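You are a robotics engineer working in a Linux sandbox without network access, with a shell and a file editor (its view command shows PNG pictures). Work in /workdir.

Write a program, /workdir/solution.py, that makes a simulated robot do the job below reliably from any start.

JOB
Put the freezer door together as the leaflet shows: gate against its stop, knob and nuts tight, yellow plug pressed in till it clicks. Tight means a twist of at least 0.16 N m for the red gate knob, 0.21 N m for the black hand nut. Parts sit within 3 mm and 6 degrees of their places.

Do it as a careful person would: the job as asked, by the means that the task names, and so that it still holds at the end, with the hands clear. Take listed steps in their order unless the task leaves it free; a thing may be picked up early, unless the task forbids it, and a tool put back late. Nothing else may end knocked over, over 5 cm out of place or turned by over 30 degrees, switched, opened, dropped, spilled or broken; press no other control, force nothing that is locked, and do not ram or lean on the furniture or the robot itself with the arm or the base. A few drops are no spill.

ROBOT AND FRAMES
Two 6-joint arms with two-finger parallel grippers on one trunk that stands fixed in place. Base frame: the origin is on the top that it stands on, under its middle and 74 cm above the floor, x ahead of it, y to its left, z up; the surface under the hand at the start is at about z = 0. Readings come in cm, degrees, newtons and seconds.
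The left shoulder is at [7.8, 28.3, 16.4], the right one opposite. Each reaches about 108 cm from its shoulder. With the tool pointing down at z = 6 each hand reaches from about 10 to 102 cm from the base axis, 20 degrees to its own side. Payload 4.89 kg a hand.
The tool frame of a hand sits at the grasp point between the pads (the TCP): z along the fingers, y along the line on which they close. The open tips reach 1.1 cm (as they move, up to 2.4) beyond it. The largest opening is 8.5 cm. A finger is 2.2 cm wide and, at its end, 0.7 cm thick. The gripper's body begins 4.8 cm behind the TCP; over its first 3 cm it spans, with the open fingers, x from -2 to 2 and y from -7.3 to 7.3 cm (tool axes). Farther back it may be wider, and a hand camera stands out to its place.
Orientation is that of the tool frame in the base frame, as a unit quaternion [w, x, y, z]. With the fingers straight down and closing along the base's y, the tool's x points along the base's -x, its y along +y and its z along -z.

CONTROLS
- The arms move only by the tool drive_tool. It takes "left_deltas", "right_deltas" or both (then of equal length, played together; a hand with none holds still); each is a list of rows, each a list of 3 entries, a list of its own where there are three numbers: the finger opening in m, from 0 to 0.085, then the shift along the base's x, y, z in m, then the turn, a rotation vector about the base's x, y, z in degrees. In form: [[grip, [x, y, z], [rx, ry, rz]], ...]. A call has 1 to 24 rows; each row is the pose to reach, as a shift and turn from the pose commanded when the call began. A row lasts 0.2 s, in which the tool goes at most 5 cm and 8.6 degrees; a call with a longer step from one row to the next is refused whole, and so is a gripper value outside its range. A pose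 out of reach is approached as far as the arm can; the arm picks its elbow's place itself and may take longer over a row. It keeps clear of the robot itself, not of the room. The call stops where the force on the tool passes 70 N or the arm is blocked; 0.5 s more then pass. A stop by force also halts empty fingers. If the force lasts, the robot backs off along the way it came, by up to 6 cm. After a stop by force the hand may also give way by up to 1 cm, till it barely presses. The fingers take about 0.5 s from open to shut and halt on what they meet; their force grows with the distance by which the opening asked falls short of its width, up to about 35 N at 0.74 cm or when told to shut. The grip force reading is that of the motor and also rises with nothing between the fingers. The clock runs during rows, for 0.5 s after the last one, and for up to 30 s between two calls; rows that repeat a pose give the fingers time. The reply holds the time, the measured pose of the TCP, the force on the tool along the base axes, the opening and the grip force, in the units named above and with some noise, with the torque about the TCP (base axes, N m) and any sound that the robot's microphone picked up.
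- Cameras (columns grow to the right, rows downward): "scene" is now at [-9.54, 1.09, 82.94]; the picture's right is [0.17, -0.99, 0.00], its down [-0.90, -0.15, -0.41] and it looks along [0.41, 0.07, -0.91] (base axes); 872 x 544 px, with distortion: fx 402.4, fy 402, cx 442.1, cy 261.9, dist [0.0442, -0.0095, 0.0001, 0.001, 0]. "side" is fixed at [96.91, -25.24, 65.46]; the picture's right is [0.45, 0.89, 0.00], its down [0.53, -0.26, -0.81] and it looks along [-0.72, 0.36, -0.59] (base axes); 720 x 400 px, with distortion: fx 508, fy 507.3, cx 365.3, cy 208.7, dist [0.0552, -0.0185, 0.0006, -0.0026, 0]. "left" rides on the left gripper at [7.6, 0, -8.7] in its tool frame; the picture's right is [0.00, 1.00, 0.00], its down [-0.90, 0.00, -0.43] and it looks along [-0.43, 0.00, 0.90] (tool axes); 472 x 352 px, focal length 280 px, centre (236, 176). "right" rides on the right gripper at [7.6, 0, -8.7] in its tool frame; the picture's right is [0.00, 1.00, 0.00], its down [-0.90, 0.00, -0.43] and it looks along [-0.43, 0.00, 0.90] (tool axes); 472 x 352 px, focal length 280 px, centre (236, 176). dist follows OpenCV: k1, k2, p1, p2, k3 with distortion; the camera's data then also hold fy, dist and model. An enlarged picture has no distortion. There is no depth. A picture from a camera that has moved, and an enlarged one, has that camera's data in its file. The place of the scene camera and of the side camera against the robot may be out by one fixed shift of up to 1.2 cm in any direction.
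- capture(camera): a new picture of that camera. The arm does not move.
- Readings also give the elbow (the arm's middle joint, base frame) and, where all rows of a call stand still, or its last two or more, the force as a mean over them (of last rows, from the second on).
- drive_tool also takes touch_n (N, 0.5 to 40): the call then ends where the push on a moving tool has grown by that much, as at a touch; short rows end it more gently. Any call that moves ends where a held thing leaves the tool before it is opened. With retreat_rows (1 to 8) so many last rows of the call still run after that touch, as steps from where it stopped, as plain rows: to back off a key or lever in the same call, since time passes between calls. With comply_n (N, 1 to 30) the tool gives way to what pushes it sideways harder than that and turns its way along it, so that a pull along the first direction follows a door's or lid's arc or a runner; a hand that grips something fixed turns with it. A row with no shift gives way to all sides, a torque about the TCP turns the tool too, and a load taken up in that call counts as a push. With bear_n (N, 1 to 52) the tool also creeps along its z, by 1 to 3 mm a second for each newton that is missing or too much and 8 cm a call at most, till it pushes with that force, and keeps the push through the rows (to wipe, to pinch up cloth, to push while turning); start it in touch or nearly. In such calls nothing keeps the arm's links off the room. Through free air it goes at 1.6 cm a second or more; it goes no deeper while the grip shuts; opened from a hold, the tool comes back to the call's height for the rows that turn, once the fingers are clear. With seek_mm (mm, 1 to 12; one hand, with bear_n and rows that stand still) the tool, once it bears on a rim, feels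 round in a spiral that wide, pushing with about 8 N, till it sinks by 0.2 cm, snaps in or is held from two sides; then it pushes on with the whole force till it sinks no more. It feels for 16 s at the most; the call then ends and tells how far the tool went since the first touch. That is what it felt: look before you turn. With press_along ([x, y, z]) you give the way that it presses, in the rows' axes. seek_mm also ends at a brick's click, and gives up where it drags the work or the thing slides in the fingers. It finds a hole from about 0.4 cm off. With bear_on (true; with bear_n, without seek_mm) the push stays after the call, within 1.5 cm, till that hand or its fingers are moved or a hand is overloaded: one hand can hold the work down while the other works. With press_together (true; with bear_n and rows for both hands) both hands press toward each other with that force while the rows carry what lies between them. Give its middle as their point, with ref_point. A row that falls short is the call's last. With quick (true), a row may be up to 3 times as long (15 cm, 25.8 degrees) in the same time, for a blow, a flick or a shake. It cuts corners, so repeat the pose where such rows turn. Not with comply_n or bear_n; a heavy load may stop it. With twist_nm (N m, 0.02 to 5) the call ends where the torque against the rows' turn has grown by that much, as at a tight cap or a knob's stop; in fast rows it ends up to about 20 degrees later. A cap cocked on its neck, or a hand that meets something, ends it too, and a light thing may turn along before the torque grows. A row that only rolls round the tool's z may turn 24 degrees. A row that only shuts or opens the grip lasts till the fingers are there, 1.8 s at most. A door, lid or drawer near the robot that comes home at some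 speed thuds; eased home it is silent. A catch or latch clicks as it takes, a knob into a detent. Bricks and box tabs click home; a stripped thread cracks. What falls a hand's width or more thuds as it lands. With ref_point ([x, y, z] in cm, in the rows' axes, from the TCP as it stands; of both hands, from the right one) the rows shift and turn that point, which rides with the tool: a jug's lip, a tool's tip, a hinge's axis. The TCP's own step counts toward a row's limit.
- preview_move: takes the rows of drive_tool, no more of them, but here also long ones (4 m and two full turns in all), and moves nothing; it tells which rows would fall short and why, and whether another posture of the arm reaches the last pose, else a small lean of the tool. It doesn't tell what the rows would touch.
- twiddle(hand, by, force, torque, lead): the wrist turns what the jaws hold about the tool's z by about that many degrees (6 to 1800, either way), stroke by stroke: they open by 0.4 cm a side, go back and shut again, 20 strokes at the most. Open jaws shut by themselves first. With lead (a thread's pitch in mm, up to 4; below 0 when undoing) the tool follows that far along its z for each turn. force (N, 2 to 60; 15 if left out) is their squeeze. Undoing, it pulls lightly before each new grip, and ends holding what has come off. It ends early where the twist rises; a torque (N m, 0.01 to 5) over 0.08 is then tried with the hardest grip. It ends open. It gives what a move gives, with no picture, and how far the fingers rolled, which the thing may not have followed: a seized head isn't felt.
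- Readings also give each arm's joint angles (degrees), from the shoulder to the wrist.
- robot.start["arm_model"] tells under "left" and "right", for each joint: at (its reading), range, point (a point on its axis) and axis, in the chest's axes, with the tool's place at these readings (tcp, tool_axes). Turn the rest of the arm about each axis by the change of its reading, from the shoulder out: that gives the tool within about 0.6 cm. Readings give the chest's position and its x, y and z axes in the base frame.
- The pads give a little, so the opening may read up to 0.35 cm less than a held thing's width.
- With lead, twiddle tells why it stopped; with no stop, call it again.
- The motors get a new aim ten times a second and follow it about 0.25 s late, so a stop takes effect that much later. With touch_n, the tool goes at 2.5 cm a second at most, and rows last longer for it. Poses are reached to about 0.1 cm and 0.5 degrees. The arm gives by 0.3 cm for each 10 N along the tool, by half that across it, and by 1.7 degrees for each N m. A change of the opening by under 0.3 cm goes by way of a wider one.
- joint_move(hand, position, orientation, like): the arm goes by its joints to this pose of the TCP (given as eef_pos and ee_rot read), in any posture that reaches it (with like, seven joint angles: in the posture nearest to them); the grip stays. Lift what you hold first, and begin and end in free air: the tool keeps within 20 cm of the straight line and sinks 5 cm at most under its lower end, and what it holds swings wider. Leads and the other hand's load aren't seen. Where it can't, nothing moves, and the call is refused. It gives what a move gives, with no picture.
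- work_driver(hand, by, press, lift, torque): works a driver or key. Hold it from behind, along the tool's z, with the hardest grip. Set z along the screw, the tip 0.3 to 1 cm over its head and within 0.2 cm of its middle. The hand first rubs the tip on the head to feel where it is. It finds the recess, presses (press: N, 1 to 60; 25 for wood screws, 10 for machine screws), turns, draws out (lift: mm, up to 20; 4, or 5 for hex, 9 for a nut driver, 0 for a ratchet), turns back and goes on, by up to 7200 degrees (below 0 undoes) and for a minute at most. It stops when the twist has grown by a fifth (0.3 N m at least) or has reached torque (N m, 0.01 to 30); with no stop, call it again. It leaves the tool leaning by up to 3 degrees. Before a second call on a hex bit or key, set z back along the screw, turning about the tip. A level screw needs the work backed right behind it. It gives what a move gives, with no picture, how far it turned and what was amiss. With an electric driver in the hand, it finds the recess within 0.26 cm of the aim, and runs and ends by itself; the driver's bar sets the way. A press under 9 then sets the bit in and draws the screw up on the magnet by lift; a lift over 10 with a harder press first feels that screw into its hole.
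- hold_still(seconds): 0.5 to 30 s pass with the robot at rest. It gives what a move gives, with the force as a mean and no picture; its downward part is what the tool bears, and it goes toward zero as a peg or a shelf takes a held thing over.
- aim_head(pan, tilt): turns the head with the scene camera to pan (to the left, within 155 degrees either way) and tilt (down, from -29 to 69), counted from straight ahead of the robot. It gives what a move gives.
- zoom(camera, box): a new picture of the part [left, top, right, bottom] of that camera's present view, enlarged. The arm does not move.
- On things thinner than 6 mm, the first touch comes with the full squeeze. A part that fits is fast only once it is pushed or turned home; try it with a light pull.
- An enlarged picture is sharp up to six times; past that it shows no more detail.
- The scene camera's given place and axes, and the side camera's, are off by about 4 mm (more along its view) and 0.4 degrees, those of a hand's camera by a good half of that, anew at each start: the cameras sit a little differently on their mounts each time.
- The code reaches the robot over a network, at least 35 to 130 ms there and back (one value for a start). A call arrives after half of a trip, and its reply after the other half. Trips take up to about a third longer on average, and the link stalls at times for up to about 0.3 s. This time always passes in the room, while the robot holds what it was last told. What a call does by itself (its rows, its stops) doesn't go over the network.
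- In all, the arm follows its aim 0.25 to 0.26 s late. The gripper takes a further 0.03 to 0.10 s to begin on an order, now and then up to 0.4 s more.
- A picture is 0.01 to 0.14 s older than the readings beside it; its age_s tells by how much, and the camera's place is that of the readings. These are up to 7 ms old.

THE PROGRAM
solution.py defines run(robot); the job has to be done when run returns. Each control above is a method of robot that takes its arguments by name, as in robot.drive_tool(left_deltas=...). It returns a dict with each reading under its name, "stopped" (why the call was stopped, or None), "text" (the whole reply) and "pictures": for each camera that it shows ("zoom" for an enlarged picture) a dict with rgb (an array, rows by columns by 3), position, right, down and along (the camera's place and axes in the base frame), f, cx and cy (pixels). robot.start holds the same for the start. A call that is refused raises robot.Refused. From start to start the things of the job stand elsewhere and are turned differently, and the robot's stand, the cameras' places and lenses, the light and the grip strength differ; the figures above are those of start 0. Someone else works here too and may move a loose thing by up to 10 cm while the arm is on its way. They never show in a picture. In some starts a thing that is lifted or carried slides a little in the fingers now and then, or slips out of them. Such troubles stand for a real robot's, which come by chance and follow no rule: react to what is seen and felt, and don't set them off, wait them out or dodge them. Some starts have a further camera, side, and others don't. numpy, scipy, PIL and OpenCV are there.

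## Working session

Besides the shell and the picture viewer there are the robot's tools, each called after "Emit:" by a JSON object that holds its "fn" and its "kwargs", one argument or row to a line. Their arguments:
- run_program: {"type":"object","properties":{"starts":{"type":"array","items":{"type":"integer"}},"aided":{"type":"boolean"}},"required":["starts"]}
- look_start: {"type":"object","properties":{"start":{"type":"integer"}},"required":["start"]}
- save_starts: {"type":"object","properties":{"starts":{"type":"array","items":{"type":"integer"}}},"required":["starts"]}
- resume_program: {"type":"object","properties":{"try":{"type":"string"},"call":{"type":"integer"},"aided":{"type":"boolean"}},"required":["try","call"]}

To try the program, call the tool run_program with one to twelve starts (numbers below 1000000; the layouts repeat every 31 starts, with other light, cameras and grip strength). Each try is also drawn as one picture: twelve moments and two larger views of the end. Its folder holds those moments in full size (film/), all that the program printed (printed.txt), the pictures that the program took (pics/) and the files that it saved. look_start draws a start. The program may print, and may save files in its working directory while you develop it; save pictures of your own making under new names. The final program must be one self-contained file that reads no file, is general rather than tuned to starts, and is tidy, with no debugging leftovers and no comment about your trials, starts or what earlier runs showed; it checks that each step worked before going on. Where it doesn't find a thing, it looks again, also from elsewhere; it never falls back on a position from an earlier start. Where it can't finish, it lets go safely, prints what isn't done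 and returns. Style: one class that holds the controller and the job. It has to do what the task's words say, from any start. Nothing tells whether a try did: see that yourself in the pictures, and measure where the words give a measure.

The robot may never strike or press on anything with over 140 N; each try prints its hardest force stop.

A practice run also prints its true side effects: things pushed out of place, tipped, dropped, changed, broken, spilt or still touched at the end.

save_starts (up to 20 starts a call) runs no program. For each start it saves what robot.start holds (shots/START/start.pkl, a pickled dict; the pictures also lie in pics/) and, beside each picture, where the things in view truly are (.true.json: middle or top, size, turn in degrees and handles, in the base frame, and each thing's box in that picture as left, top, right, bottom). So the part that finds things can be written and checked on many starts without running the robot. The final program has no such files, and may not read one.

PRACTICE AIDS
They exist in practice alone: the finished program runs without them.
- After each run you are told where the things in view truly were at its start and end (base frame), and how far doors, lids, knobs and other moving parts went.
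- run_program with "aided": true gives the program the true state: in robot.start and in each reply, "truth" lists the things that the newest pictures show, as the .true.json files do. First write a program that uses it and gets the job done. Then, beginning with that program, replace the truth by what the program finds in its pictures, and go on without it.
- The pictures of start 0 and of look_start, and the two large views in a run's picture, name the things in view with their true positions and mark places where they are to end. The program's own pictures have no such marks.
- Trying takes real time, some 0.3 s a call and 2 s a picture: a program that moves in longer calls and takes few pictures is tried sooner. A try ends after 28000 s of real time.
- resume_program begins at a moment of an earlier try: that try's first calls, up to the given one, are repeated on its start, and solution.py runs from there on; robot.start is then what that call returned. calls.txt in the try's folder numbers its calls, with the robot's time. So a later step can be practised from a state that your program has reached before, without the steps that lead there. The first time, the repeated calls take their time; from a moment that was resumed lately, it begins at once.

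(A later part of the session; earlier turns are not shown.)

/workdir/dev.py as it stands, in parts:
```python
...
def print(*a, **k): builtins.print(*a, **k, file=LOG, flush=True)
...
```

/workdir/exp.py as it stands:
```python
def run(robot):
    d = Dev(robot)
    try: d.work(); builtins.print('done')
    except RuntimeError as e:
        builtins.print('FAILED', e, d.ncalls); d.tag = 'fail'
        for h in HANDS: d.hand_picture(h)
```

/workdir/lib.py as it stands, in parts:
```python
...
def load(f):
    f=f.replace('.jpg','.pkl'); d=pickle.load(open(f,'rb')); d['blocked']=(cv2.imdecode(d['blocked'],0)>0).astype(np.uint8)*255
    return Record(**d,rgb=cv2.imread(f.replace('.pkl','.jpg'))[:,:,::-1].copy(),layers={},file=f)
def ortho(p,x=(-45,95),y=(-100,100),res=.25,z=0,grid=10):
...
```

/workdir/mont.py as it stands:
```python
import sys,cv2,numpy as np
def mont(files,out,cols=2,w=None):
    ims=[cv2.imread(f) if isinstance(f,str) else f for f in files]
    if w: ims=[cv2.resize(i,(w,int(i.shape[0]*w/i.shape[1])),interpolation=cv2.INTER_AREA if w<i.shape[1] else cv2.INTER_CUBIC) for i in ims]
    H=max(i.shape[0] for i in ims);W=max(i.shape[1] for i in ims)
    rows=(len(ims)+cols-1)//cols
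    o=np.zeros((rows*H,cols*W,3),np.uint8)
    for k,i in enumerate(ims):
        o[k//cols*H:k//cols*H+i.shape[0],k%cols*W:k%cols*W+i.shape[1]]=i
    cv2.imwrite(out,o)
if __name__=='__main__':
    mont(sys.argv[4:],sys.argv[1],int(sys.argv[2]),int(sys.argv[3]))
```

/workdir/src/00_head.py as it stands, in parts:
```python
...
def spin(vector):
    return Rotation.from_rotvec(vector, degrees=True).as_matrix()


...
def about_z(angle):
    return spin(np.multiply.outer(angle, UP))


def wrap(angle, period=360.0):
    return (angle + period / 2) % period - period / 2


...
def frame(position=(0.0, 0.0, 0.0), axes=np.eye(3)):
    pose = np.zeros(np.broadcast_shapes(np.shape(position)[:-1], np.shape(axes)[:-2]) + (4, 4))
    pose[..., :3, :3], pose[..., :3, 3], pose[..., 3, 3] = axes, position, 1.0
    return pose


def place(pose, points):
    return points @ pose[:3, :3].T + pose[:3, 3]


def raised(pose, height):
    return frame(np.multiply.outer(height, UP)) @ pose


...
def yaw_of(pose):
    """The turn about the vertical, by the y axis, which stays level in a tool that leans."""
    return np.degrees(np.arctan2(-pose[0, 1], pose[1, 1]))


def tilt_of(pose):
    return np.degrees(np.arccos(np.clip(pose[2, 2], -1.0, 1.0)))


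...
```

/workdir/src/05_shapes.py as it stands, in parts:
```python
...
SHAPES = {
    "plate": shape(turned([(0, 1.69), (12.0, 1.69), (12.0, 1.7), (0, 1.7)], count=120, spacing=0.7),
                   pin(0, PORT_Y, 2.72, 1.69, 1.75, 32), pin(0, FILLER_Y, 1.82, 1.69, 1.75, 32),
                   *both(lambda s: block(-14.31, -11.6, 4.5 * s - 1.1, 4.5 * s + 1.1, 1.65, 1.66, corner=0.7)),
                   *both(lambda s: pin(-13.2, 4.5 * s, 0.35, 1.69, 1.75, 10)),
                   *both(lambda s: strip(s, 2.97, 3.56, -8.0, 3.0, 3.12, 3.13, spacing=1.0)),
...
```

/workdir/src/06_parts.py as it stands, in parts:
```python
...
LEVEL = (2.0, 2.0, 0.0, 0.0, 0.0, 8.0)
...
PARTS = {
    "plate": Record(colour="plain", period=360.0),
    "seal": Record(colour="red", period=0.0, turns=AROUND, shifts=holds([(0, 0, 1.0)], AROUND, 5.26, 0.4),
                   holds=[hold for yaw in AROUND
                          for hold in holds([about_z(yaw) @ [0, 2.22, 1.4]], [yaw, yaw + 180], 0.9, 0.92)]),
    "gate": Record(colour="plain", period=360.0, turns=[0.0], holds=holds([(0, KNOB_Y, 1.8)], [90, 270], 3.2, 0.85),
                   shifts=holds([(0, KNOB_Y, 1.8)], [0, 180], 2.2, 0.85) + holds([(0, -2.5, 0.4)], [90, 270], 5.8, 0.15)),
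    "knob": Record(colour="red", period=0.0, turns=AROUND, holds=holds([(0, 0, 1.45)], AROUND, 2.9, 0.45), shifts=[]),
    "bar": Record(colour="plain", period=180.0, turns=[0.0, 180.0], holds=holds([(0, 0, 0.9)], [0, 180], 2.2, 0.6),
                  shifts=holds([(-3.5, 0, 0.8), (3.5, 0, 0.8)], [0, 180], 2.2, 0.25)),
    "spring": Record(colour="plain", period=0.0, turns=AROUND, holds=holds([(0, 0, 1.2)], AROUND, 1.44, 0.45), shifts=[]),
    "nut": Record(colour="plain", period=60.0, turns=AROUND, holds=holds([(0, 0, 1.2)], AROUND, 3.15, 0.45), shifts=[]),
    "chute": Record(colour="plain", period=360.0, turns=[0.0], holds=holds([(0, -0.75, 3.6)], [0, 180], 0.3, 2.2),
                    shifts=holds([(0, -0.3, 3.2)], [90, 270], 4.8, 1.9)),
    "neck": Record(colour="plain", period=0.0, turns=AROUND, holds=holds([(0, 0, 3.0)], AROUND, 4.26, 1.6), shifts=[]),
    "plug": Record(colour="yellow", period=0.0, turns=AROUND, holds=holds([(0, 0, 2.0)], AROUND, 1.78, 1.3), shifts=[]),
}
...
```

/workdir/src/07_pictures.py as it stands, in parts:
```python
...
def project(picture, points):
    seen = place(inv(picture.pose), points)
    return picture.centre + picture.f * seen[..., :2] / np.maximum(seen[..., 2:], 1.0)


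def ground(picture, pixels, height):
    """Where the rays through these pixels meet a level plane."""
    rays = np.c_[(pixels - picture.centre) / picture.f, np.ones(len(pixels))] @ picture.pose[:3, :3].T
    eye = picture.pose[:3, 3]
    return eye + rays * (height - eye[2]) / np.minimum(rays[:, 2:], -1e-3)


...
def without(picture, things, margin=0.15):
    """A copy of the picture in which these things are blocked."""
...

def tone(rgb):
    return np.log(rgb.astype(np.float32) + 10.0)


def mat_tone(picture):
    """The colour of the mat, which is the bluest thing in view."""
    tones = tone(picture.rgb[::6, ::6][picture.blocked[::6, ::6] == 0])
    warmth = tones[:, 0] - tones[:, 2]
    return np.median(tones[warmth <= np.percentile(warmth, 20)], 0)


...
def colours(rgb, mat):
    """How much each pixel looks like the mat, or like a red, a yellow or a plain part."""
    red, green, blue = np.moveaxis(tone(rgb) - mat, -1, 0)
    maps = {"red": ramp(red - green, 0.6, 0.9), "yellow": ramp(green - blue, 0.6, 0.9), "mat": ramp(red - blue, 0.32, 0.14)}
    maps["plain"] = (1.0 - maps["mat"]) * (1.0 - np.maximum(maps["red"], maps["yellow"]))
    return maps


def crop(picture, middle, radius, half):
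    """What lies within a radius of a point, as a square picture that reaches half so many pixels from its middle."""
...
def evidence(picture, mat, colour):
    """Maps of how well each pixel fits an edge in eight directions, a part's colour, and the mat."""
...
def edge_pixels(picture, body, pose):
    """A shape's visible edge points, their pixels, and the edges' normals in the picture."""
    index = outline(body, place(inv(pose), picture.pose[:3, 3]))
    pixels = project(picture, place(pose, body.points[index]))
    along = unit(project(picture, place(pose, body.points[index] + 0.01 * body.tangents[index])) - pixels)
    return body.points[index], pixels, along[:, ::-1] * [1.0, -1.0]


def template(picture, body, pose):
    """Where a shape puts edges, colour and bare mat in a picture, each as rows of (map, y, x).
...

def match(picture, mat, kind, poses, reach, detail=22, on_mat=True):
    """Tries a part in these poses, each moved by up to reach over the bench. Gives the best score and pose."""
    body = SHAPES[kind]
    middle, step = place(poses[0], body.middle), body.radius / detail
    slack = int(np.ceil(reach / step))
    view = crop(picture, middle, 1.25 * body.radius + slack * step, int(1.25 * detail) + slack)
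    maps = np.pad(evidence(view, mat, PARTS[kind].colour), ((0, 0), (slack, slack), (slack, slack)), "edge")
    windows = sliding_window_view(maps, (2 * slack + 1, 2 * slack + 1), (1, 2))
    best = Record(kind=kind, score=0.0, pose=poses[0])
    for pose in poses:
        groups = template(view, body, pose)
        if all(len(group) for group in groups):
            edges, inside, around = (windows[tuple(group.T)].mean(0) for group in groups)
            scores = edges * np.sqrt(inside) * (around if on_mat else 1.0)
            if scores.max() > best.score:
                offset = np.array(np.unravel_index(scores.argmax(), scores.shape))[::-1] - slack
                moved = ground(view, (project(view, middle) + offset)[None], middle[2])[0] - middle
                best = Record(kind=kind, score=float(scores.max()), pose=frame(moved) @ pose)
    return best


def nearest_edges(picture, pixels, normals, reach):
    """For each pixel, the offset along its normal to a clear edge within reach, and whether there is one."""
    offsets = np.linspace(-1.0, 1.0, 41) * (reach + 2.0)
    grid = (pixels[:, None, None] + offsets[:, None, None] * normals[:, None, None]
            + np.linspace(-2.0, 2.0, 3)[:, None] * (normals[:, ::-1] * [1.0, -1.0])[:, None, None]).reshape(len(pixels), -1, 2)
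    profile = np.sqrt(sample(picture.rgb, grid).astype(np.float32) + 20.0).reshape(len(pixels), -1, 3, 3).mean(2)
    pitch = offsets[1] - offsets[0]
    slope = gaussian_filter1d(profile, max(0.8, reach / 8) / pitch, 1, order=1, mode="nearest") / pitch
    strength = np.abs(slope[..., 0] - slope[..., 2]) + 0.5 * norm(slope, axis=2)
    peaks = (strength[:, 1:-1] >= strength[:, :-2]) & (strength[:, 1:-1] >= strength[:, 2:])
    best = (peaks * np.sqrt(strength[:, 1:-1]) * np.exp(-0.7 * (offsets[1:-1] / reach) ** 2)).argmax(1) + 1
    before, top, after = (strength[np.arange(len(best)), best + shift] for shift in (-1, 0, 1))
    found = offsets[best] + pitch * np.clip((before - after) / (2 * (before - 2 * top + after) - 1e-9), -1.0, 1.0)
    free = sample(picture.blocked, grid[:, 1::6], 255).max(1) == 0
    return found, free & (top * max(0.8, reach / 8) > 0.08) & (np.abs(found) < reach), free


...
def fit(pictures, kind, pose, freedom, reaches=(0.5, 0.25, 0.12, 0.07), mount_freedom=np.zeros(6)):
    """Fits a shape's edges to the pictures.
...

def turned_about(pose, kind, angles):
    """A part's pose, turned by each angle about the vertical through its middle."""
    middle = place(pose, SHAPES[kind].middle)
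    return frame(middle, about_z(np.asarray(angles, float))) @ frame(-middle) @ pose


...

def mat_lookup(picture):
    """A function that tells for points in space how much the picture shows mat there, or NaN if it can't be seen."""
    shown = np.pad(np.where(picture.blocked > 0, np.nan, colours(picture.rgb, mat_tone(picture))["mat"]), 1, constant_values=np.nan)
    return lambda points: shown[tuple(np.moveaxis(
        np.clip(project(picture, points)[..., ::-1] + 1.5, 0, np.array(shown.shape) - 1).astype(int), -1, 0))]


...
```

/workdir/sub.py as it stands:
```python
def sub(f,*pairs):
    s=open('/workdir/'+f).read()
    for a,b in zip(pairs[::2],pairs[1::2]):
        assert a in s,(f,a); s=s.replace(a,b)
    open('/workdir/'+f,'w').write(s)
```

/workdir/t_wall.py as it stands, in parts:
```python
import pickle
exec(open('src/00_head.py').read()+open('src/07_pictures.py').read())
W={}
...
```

View /workdir/pics/a.png

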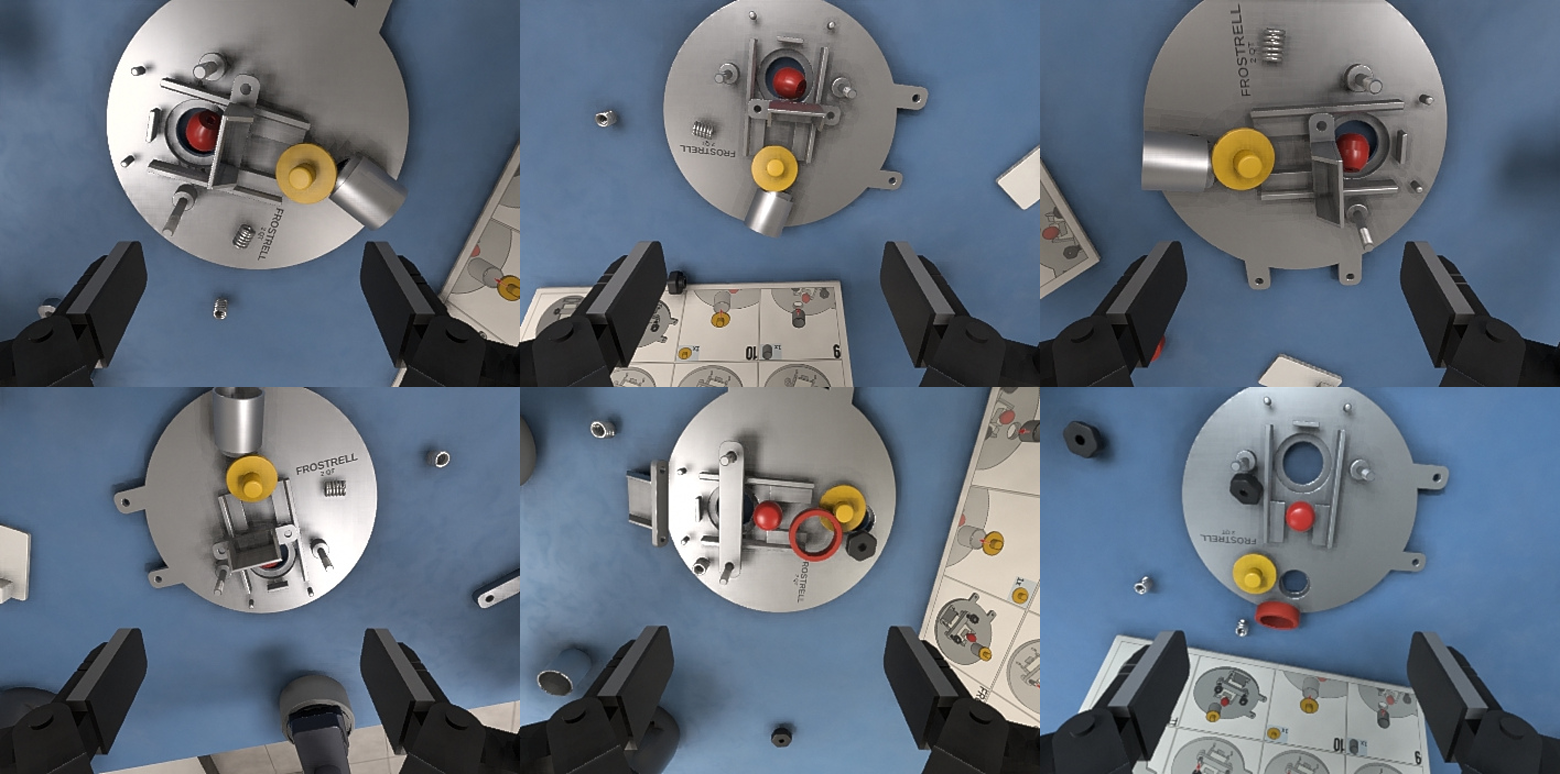

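```bash
cd /workdir && cp -r src old/src_c4a && cat > e1.py <<'E'
from sub import sub
s=open('src/07_pictures.py').read()
a=s.index('def match(picture'); b=s.index('def nearest_edges')
s=s[:a]+'''def scorer(picture, kind, middle, shifts, detail, on_mat):
    """A function that rates a pose of a part near this middle, for each of these shifts, by what the picture shows."""
    body = SHAPES[kind]
    step = body.radius / detail
    slack = int(np.ceil(norm(shifts, axis=1).max() / step))
    view = crop(picture, middle, 1.25 * body.radius + slack * step, int(1.25 * detail) + slack)
    maps = np.pad(evidence(view, picture.mat, PARTS[kind].colour), ((0, 0), (slack, slack), (slack, slack)), "edge")
    moved = np.clip(project(view, middle + shifts) - project(view, middle), -slack, slack).round().astype(int)[:, ::-1] + slack
    low, high = moved.min(0), moved.max(0) + 1
    windows = sliding_window_view(maps[:, low[0]:, low[1]:], high - low, (1, 2))

    def rate(pose):
        groups = template(view, body, pose)[:3 if on_mat else 2]
        if not all(len(group) for group in groups):
            return np.zeros(len(shifts))
        means = [windows[tuple(group.T)].mean(0) ** power for group, power in zip(groups, (1.0, 0.5, 1.0))]
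        return np.prod(means, 0)[tuple((moved - low).T)]

    return rate


def match(pictures, kind, poses, reach, detail=22, rise=0.0):
    """Tries a part in poses with one middle, shifted by up to reach over the bench and up to rise above or below.

    Gives the best score and pose. Without a rise, the part is taken to lie on the mat.
    """
    step = SHAPES[kind].radius / detail
    counts = np.ceil(np.array([reach, reach, rise / 2]) / step).astype(int)
    shifts = (np.indices(2 * counts + 1).reshape(3, -1).T - counts) * step * [1.0, 1.0, 2.0]
    shifts = shifts[norm(shifts[:, :2], axis=1) <= reach + step]
    scorers = [scorer(picture, kind, place(poses[0], SHAPES[kind].middle), shifts, detail, not rise) for picture in pictures]
    best = Record(kind=kind, score=0.0, pose=poses[0])
    for pose in poses:
        scores = np.mean([rate(pose) for rate in scorers], 0)
        if scores.max() > best.score:
            best = Record(kind=kind, score=float(scores.max()), pose=frame(shifts[scores.argmax()]) @ pose)
    return best


'''+s[b:]
a=s.index('def turned_about('); b=s.index('def mat_lookup')
s=s[:a]+'''def turned_about(pose, kind, turns):
    """A part's pose, turned about its middle by each of these rotations."""
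    middle = place(pose, SHAPES[kind].middle)
    return frame(middle, turns) @ frame(-middle) @ pose


def like(pose, kind, other):
    """Of the poses in which a part looks the same, the one that is turned most like another."""
    relative, period = inv(pose) @ other, PARTS[kind].period
    turn = yaw_of(relative) * (tilt_of(relative) < 20.0)
    return pose @ frame(axes=about_z(turn - wrap(turn, period) if period else turn))


def bottom_of(kind, pose):
    return place(pose, SHAPES[kind].cloud)[:, 2].min()


def resting(kind, tilt):
    """A part's pose on the bench when it has tipped over so far about its x axis."""
    pose = frame(axes=spin([tilt, 0.0, 0.0]))
    return raised(pose, -bottom_of(kind, pose)) if tilt else pose


def yaws(kind, tilt, step):
    """The turns about the vertical, in such steps, that make a part with this tilt look different."""
    return about_z(np.arange(0.0, 360.0 if tilt % 180.0 else max(PARTS[kind].period, 1.0), step))


def cell_size(kind):
    return np.clip(1.2 * SHAPES[kind].radius, 3.0, 10.0)


def inside(points, low, high):
    return ((points[..., :2] > low) & (points[..., :2] < high)).all(-1)


def seeds(picture, kind, height, low, high):
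    """Places at this height, between two corners, where there is enough of a part's colour for it to be there."""
    body, thin = SHAPES[kind], max(int(picture.f / picture.pose[2, 3] / 6), 1)
    shade = colours(picture.rgb[::thin, ::thin], picture.mat)[PARTS[kind].colour] * (picture.blocked[::thin, ::thin] == 0)
    points = ground(picture, np.argwhere(shade > 0.5)[:, ::-1] * thin, height)
    points = points[inside(points, low, high)]
    _, cell, counts = np.unique(np.floor(points[:, :2] / cell_size(kind)), axis=0, return_inverse=True, return_counts=True)
    middles = np.stack([np.bincount(cell.ravel(), along) / counts for along in points.T], 1)
    areas = counts * (thin * norm(middles - picture.pose[:3, 3], axis=1) / picture.f) ** 2
    return middles[areas > 0.05 * body.radius ** 2]


def distinct(guesses, count):
    """The best of these guesses, no two of them at the same place."""
    kept = []
    for guess in sorted(guesses, key=lambda guess: -guess.score):
        if all(norm(middle_of(guess) - middle_of(other)) > 0.6 * SHAPES[guess.kind].radius for other in kept):
            kept.append(guess)
    return kept[:count]


def middle_of(part):
    return place(part.pose, SHAPES[part.kind].middle)


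def settle(picture, guess, tilt):
    """A guess at a part on the bench, refined and rated anew."""
    kind, radius = guess.kind, SHAPES[guess.kind].radius
    pose = match([picture], kind, turned_about(guess.pose, kind, yaws(kind, tilt, 6.0)), 0.25 * radius, 26).pose
    pixel = norm(middle_of(guess) - picture.pose[:3, 3]) / picture.f
    pose = fit([picture], kind, pose, LEVEL, np.maximum(np.sqrt(radius) * np.array([0.2, 0.1, 0.05]), 1.5 * pixel)).pose
    return Record(kind=kind, pose=pose, score=match([picture], kind, [pose], 0.0, 36).score * (0.9 if tilt else 1.0))


def candidates(picture, kind, low, high, tilts=(0.0,)):
    """The likeliest poses of a part on the bench between two corners, the best first."""
    found = []
    for tilt in tilts:
        rest = Record(kind=kind, pose=resting(kind, tilt))
        rough = [match([picture], kind, turned_about(frame(seed - middle_of(rest)) @ rest.pose, kind, yaws(kind, tilt, 15.0)),
                       0.9 * cell_size(kind) + 1.0, 14) for seed in seeds(picture, kind, middle_of(rest)[2], low, high)]
        rough = [guess for guess in rough if inside(middle_of(guess), low, high)]
        found += [settle(picture, guess, tilt) for guess in distinct(rough, 6)]
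    return distinct(found, 6)


def on_plate(pictures, kind, plate):
    """The likeliest poses of a part that has fallen on the plate and lies there anyhow, the best first."""
    body, random = SHAPES[kind], np.random.default_rng(0)
    tilts = PARTS[kind].tilts if PARTS[kind].period > 90.0 else np.arange(0.0, 181.0, 36.0)
    turns = np.concatenate([yaws(kind, tilt, 15.0 if body.radius > 4.0 else 30.0) @ spin([tilt, 0.0, 0.0]) for tilt in tilts])
    cells = [np.array([x, y, 3.6]) for x, y in product(np.arange(-12.0, 13.0, 6.0), repeat=2) if np.hypot(x, y) < 15.0]
    rough = [match(pictures, kind, turned_about(frame(place(plate, cell) - body.middle), kind, turns), 4.3, 11, 2.2)
             for cell in cells]
    found = []
    for guess in distinct(rough, 6):
        for spread, detail in ((25.0, 12), (14.0, 16), (8.0, 20), (4.0, 24)):
            turns = spin(random.normal(size=(70, 3)) * spread * (np.arange(70)[:, None] > 0))
            guess = match(pictures, kind, turned_about(guess.pose, kind, turns), 3.0 * body.radius / detail, detail,
                          4.0 * body.radius / detail)
        measured = fit(pictures, kind, guess.pose, (0.5, 0.5, 0.5, 8.0, 8.0, 8.0), (0.3, 0.2, 0.12))
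        found.append(Record(kind=kind, pose=measured.pose, agree=measured.agree,
                            score=match(pictures, kind, [measured.pose], 0.0, 24, 0.01).score))
    return distinct(found, 6)


'''+s[b:]
s=s.replace('colours(picture.rgb, mat_tone(picture))["mat"]','colours(picture.rgb, picture.mat)["mat"]')
open('src/07_pictures.py','w').write(s)
sub('src/06_parts.py',
'"plate": Record(colour="plain", period=360.0)','"plate": Record(colour="plain", period=360.0)',
'"seal": Record(colour="red", period=0.0,','"seal": Record(colour="red", tilts=(0, 90), period=0.0,',
'"gate": Record(colour="plain",','"gate": Record(colour="plain", tilts=(0,),',
'"knob": Record(colour="red",','"knob": Record(colour="red", tilts=(0, 90, 180),',
'"bar": Record(colour="plain",','"bar": Record(colour="plain", tilts=(0,),',
'"spring": Record(colour="plain",','"spring": Record(colour="plain", tilts=(0, 90),',
'"nut": Record(colour="plain",','"nut": Record(colour="plain", tilts=(0, 37, 90, 180),',
'"chute": Record(colour="plain",','"chute": Record(colour="plain", tilts=(0, 90, -90),',
'"neck": Record(colour="plain",','"neck": Record(colour="plain", tilts=(0, 90, 180),',
'"plug": Record(colour="yellow",','"plug": Record(colour="yellow", tilts=(0, 134),')
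sub('lib.py','''    return Record(**d,rgb=cv2.imread(f.replace('.pkl','.jpg'))[:,:,::-1].copy(),layers={},file=f)''','''    p=Record(**d,rgb=cv2.imread(f.replace('.pkl','.jpg'))[:,:,::-1].copy(),file=f); p.mat=mat_tone(p); return p''')
E
./py e1.py; cat > t_drop.py <<'E'
from lib import *
import mont
ims=[]
for d in sys.argv[2:]:
    fs=[f for f in sorted(glob.glob(f'runs/{d}/p*.pkl')) if 'scene' not in f]
    for i in range(0,len(fs),4):
        P=[load(f) for f in fs[i:i+4]]; k=P[0].tag; plate=P[0].plate
        if sys.argv[1]!='-' and k not in sys.argv[1]: continue
        t=min([t for t in P[-1].truth if t['name'].endswith(k)],key=lambda t:norm(t['centre']-plate[:3,3])-9*(t['centre'][2]>1.2))
        if norm((t['centre']-plate[:3,3])[:2])>15: continue
        t0=time.time(); R=on_plate(P,k,plate); e=[norm(place(r.pose,SHAPES[k].cloud).min(0)/2+place(r.pose,SHAPES[k].cloud).max(0)/2-t['centre']) for r in R]
        print(d[4:],k,'tilt',t['tilt'],*['| e%.1f t%.0f s%.2f a%.2f'%(x,tilt_of(r.pose),r.score,r.agree) for x,r in zip(e,R[:3])],'%.0fs'%(time.time()-t0),flush=True)
E
(./py t_drop.py - 028_start0 028_start3 028_start6 028_start7 > g1.txt 2>&1 &); ./py t_drop.py - 028_start8 028_start10 028_start18; sleep 45; cat g1.txt
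```

```text
start8 knob tilt 125 | e0.1 t31 s0.75 a0.91 | e18.0 t158 s0.23 a0.00 | e21.2 t84 s0.19 a0.08 19s
start8 spring tilt 90 | e5.5 t77 s0.59 a0.83 | e0.1 t90 s0.51 a0.82 | e10.4 t85 s0.49 a0.73 23s
start8 neck tilt 69 | e14.1 t165 s0.51 a0.54 | e8.2 t100 s0.50 a0.69 | e17.4 t61 s0.46 a0.55 26s
start8 chute tilt 0 | e0.2 t0 s0.52 a0.86 | e8.7 t106 s0.40 a0.38 | e12.9 t111 s0.35 a0.44 23s
start8 plug tilt 24 | e0.3 t25 s0.71 a0.92 | e1.5 t153 s0.39 a0.52 | e16.5 t72 s0.23 a0.52 20s
start10 nut tilt 24 | e0.2 t24 s0.70 a0.91 | e5.0 t82 s0.49 a0.70 | e4.6 t98 s0.45 a0.64 15s
start10 spring tilt 0 | e0.0 t1 s0.62 a0.84 | e12.1 t100 s0.49 a0.65 | e7.5 t94 s0.47 a0.66 22s
start10 gate tilt 3 | e0.3 t4 s0.72 a0.91 | e6.0 t14 s0.40 a0.48 | e6.5 t19 s0.35 a0.40 12s
start18 knob tilt 0 | e0.3 t11 s0.70 a0.75 | e18.9 t138 s0.30 a0.68 | e19.0 t55 s0.20 a0.19 18s
start18 nut tilt 38 | e0.2 t38 s0.78 a0.89 | e8.3 t98 s0.52 a0.63 | e4.8 t78 s0.50 a0.63 25s
start18 plug tilt 0 | e1.0 t179 s0.51 a0.60 | e1.4 t63 s0.33 a0.37 | e24.3 t130 s0.26 a0.53 23s
start18 seal tilt 37 | e0.2 t142 s0.64 a0.70 | e2.1 t141 s0.45 a0.46 | e13.2 t68 s0.24 a0.49 19s
start0 spring tilt 0 | e0.1 t175 s0.55 a0.85 | e8.6 t79 s0.53 a0.75 | e16.9 t75 s0.45 a0.66 23s
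start0 bar tilt 0 | e0.3 t15 s0.68 a0.73 | e17.9 t90 s0.57 a0.51 | e14.9 t31 s0.46 a0.52 10s
start0 seal tilt 1 | e0.1 t178 s0.69 a0.80 | e26.2 t49 s0.27 a0.58 | e14.8 t96 s0.23 a0.01 17s
start0 nut tilt 180 | e0.6 t2 s0.65 a0.81 | e13.0 t75 s0.51 a0.51 | e5.9 t104 s0.48 a0.57 25s
start0 plug tilt 0 | e0.9 t177 s0.49 a0.56 | e12.1 t119 s0.25 a0.73 | e24.3 t95 s0.20 a0.00 19s
start3 nut tilt 0 | e0.0 t2 s0.78 a0.96 | e7.4 t97 s0.53 a0.65 | e9.5 t100 s0.50 a0.65 24s
start3 plug tilt 0 | e0.1 t1 s0.78 a0.90 | e16.0 t130 s0.26 a0.69 | e26.0 t89 s0.24 a0.05 19s
start3 spring tilt 180 | e0.1 t2 s0.63 a0.91 | e6.0 t73 s0.55 a0.77 | e11.2 t91 s0.49 a0.80 23s
start3 chute tilt 111 | e15.2 t88 s0.53 a0.56 | e4.8 t107 s0.45 a0.50 | e19.1 t116 s0.35 a0.33 22s
start3 seal tilt 4 | e0.1 t176 s0.77 a0.90 | e15.2 t129 s0.27 a0.85 | e4.0 t146 s0.21 a0.48 18s
start3 knob tilt 0 | e0.1 t10 s0.68 a0.71 | e5.4 t49 s0.24 a0.51 | e18.2 t90 s0.23 a0.14 19s
start3 bar tilt 0 | e0.1 t1 s0.54 a0.89 | e26.3 t58 s0.51 a0.51 | e25.1 t50 s0.36 a0.40 12s
start6 seal tilt 23 | e0.1 t23 s0.76 a0.88 | e2.5 t95 s0.31 a0.69 | e2.4 t72 s0.30 a0.58 20s
start7 seal tilt 0 | e0.1 t2 s0.72 a0.91 | e27.5 t96 s0.26 a0.00 | e25.1 t124 s0.26 a0.01 17s
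```

```bash
cd /workdir && cat > e1.py <<'E'
from sub import sub
s=open('src/07_pictures.py').read()
a=s.index('def on_plate('); b=s.index('def mat_lookup')
s=s[:a]+'''def polish(pictures, kind, pose):
    """Shakes a rough pose, ever more finely, into what several pictures show."""
    radius, random = SHAPES[kind].radius, np.random.default_rng(0)
    for spread, detail in ((22.0, 12), (13.0, 16), (8.0, 20), (4.0, 24)):
        turns = spin(np.vstack([np.zeros(3), spread * random.normal(size=(60, 3))]))
        pose = match(pictures, kind, turned_about(pose, kind, turns), 3.0 * radius / detail, detail, 4.0 * radius / detail).pose
    pose = fit(pictures, kind, pose, (0.5, 0.5, 0.5, 8.0, 8.0, 8.0), (0.3, 0.2, 0.12)).pose
    return match(pictures, kind, [pose], 0.0, 28, 0.01)


def on_plate(pictures, kind, plate):
    """The likeliest poses of a part that has fallen on the plate and lies there anyhow, the best first."""
    body, is_round = SHAPES[kind], PARTS[kind].period < 90.0
    tilts = np.arange(0.0, 181.0, 30.0) if is_round else np.add.outer(PARTS[kind].tilts, [-25.0, 0.0, 25.0]).ravel()
    turns = np.concatenate([yaws(kind, tilt, 24.0 if is_round else 15.0) @ spin([tilt, 0.0, 0.0]) for tilt in tilts])
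    cells = [np.array([x, y, 3.6]) for x, y in product(np.arange(-12.0, 13.0, 6.0), repeat=2) if np.hypot(x, y) < 15.0]
    rough = [match(pictures, kind, turned_about(frame(place(plate, cell) - body.middle), kind, turns), 4.3, 12, 2.2)
             for cell in cells]
    flips = [np.eye(3), spin([180.0, 0.0, 0.0])][:1 + is_round]
    return distinct([polish(pictures, kind, turned_about(guess.pose, kind, guess.pose[:3, :3] @ flip @ guess.pose[:3, :3].T))
                     for guess in distinct(rough, 5) for flip in flips], 5)


'''+s[b:]
s=s.replace('''def tone(rgb):''','''def without_edges(picture, things):
    """A copy of the picture in which only the edges of these things are blocked."""
    picture = without(picture, [])
    for thing in things:
        for pixel in edge_pixels(picture, SHAPES[thing.kind], thing.pose)[1].round().astype(int).tolist():
            cv2.circle(picture.blocked, pixel, 2, 255, -1)
    return picture


def tone(rgb):''')
open('src/07_pictures.py','w').write(s)
sub('t_drop.py',"t0=time.time();","P=[without_edges(p,[Record(kind='plate',pose=plate)]) for p in P] if 'E' in os.environ else P; t0=time.time();","'| e%.1f t%.0f s%.2f a%.2f'%(x,tilt_of(r.pose),r.score,r.agree)","'| e%.1f t%.0f s%.2f'%(x,tilt_of(r.pose),r.score)","import mont","import mont,os","R[:3]","R[:2]")
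E
./py e1.py; R="028_start0 028_start3 028_start6 028_start7 028_start8 028_start10 028_start18"; K=knob,spring,neck,chute,plug,nut,bar; (E=1 ./py t_drop.py $K $R > g1.txt 2>&1 &); timeout 570 ./py t_drop.py $K $R > g2.txt;  paste g2.txt <(cut -d'|' -f2- g1.txt)
```

```text
start0 spring tilt 0 | e0.1 t172 s0.53 | e8.6 t78 s0.50 51s	 e0.1 t175 s0.46 | e8.6 t102 s0.40 52s
start0 bar tilt 0 | e18.7 t73 s0.51 | e1.2 t70 s0.47 14s	 e0.3 t13 s0.66 | e17.4 t37 s0.36 13s
start0 nut tilt 180 | e0.1 t178 s0.66 | e12.5 t75 s0.47 34s	 e0.1 t178 s0.61 | e11.2 t76 s0.42 36s
start0 plug tilt 0 | e0.2 t2 s0.71 | e1.8 t139 s0.45 30s	 e0.2 t3 s0.69 | e1.9 t139 s0.45 33s
start3 nut tilt 0 | e0.0 t2 s0.77 | e8.3 t98 s0.48 36s	 e0.0 t1 s0.70 | e12.8 t99 s0.43 35s
start3 plug tilt 0 | e0.1 t2 s0.78 | e15.0 t51 s0.26 35s	 e0.2 t3 s0.71 | e1.5 t147 s0.44 35s
start3 spring tilt 180 | e0.1 t179 s0.63 | e11.1 t92 s0.43 42s	 e0.1 t179 s0.58 | e16.9 t92 s0.36 44s
start3 chute tilt 111 | e15.3 t89 s0.53 | e11.9 t35 s0.49 37s	 e2.7 t47 s0.43 | e13.8 t95 s0.42 39s
start3 knob tilt 0 | e0.1 t9 s0.66 | e6.0 t62 s0.26 35s	 e0.2 t3 s0.58 | e6.1 t61 s0.28 36s
start3 bar tilt 0 | e2.4 t95 s0.45 | e7.8 t56 s0.39 18s	 e25.4 t58 s0.49 | e2.2 t14 s0.35 17s
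start7 knob tilt 158 | e0.1 t15 s0.78 | e12.5 t68 s0.31 35s	 e0.1 t156 s0.73 | e14.8 t81 s0.31 33s
start7 bar tilt 0 | e1.8 t22 s0.61 | e9.0 t82 s0.46 15s	 e2.7 t18 s0.44 | e18.8 t57 s0.38 14s
start8 knob tilt 125 | e0.1 t30 s0.76 | e18.0 t51 s0.23 37s	 e0.2 t33 s0.75 | e12.8 t105 s0.22 33s
start8 spring tilt 90 | e5.5 t102 s0.54 | e0.1 t90 s0.49 48s	 e0.1 t90 s0.49 | e5.5 t79 s0.41 46s
start8 neck tilt 69 | e18.5 t63 s0.47 | e0.9 t86 s0.46 36s	 e8.8 t83 s0.42 | e13.8 t166 s0.41 35s
start8 chute tilt 0 | e0.2 t0 s0.55 | e13.5 t113 s0.40 34s	 e3.5 t18 s0.37 | e10.9 t0 s0.35 33s
start8 plug tilt 24 | e0.3 t25 s0.70 | e1.8 t40 s0.42 27s	 e0.4 t25 s0.65 | e2.6 t134 s0.33 25s
```

```bash
cd /workdir; ls; wc -l src/*; cat mk.sh
```

```text
base.py
cal1.npy
cal1.pkl
cal1.py
cal2.py
dev.py
e1.py
exp.py
exp_carry.py
exp_drop.py
feas.py
fit.py
g1.txt
g2.txt
geo1.py
geo2.py
ghost.py
kin.py
lib.py
mk.sh
mont.py
old
pics
py
runs
scenes.pkl
shots
show.sh
solution.py
src
start0
sub.py
t_c18.py
t_drop.py
t_hand.py
t_leaf.py
t_load.py
t_r2.py
t_scene.py
t_shapes.py
t_wall.py
truth.py
vis.py
walls.pkl
   98 src/00_head.py
   92 src/04_arms.py
  123 src/05_shapes.py
   65 src/06_parts.py
  368 src/07_pictures.py
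  134 src/10_motion.py
   85 src/20_plan.py
   79 src/25_grasp.py
   56 src/30_look.py
  104 src/35_find.py
  123 src/40_handle.py
   70 src/50_finish.py
   54 src/60_job.py
 1451 total
#!/bin/bash
# ./mk.sh exp.py : experiment build with dev helpers
cd /workdir; cat src/[0-8]*.py dev.py ${1:-exp.py} > solution.py; python3 -c "import ast;ast.parse(open('solution.py').read())"
```

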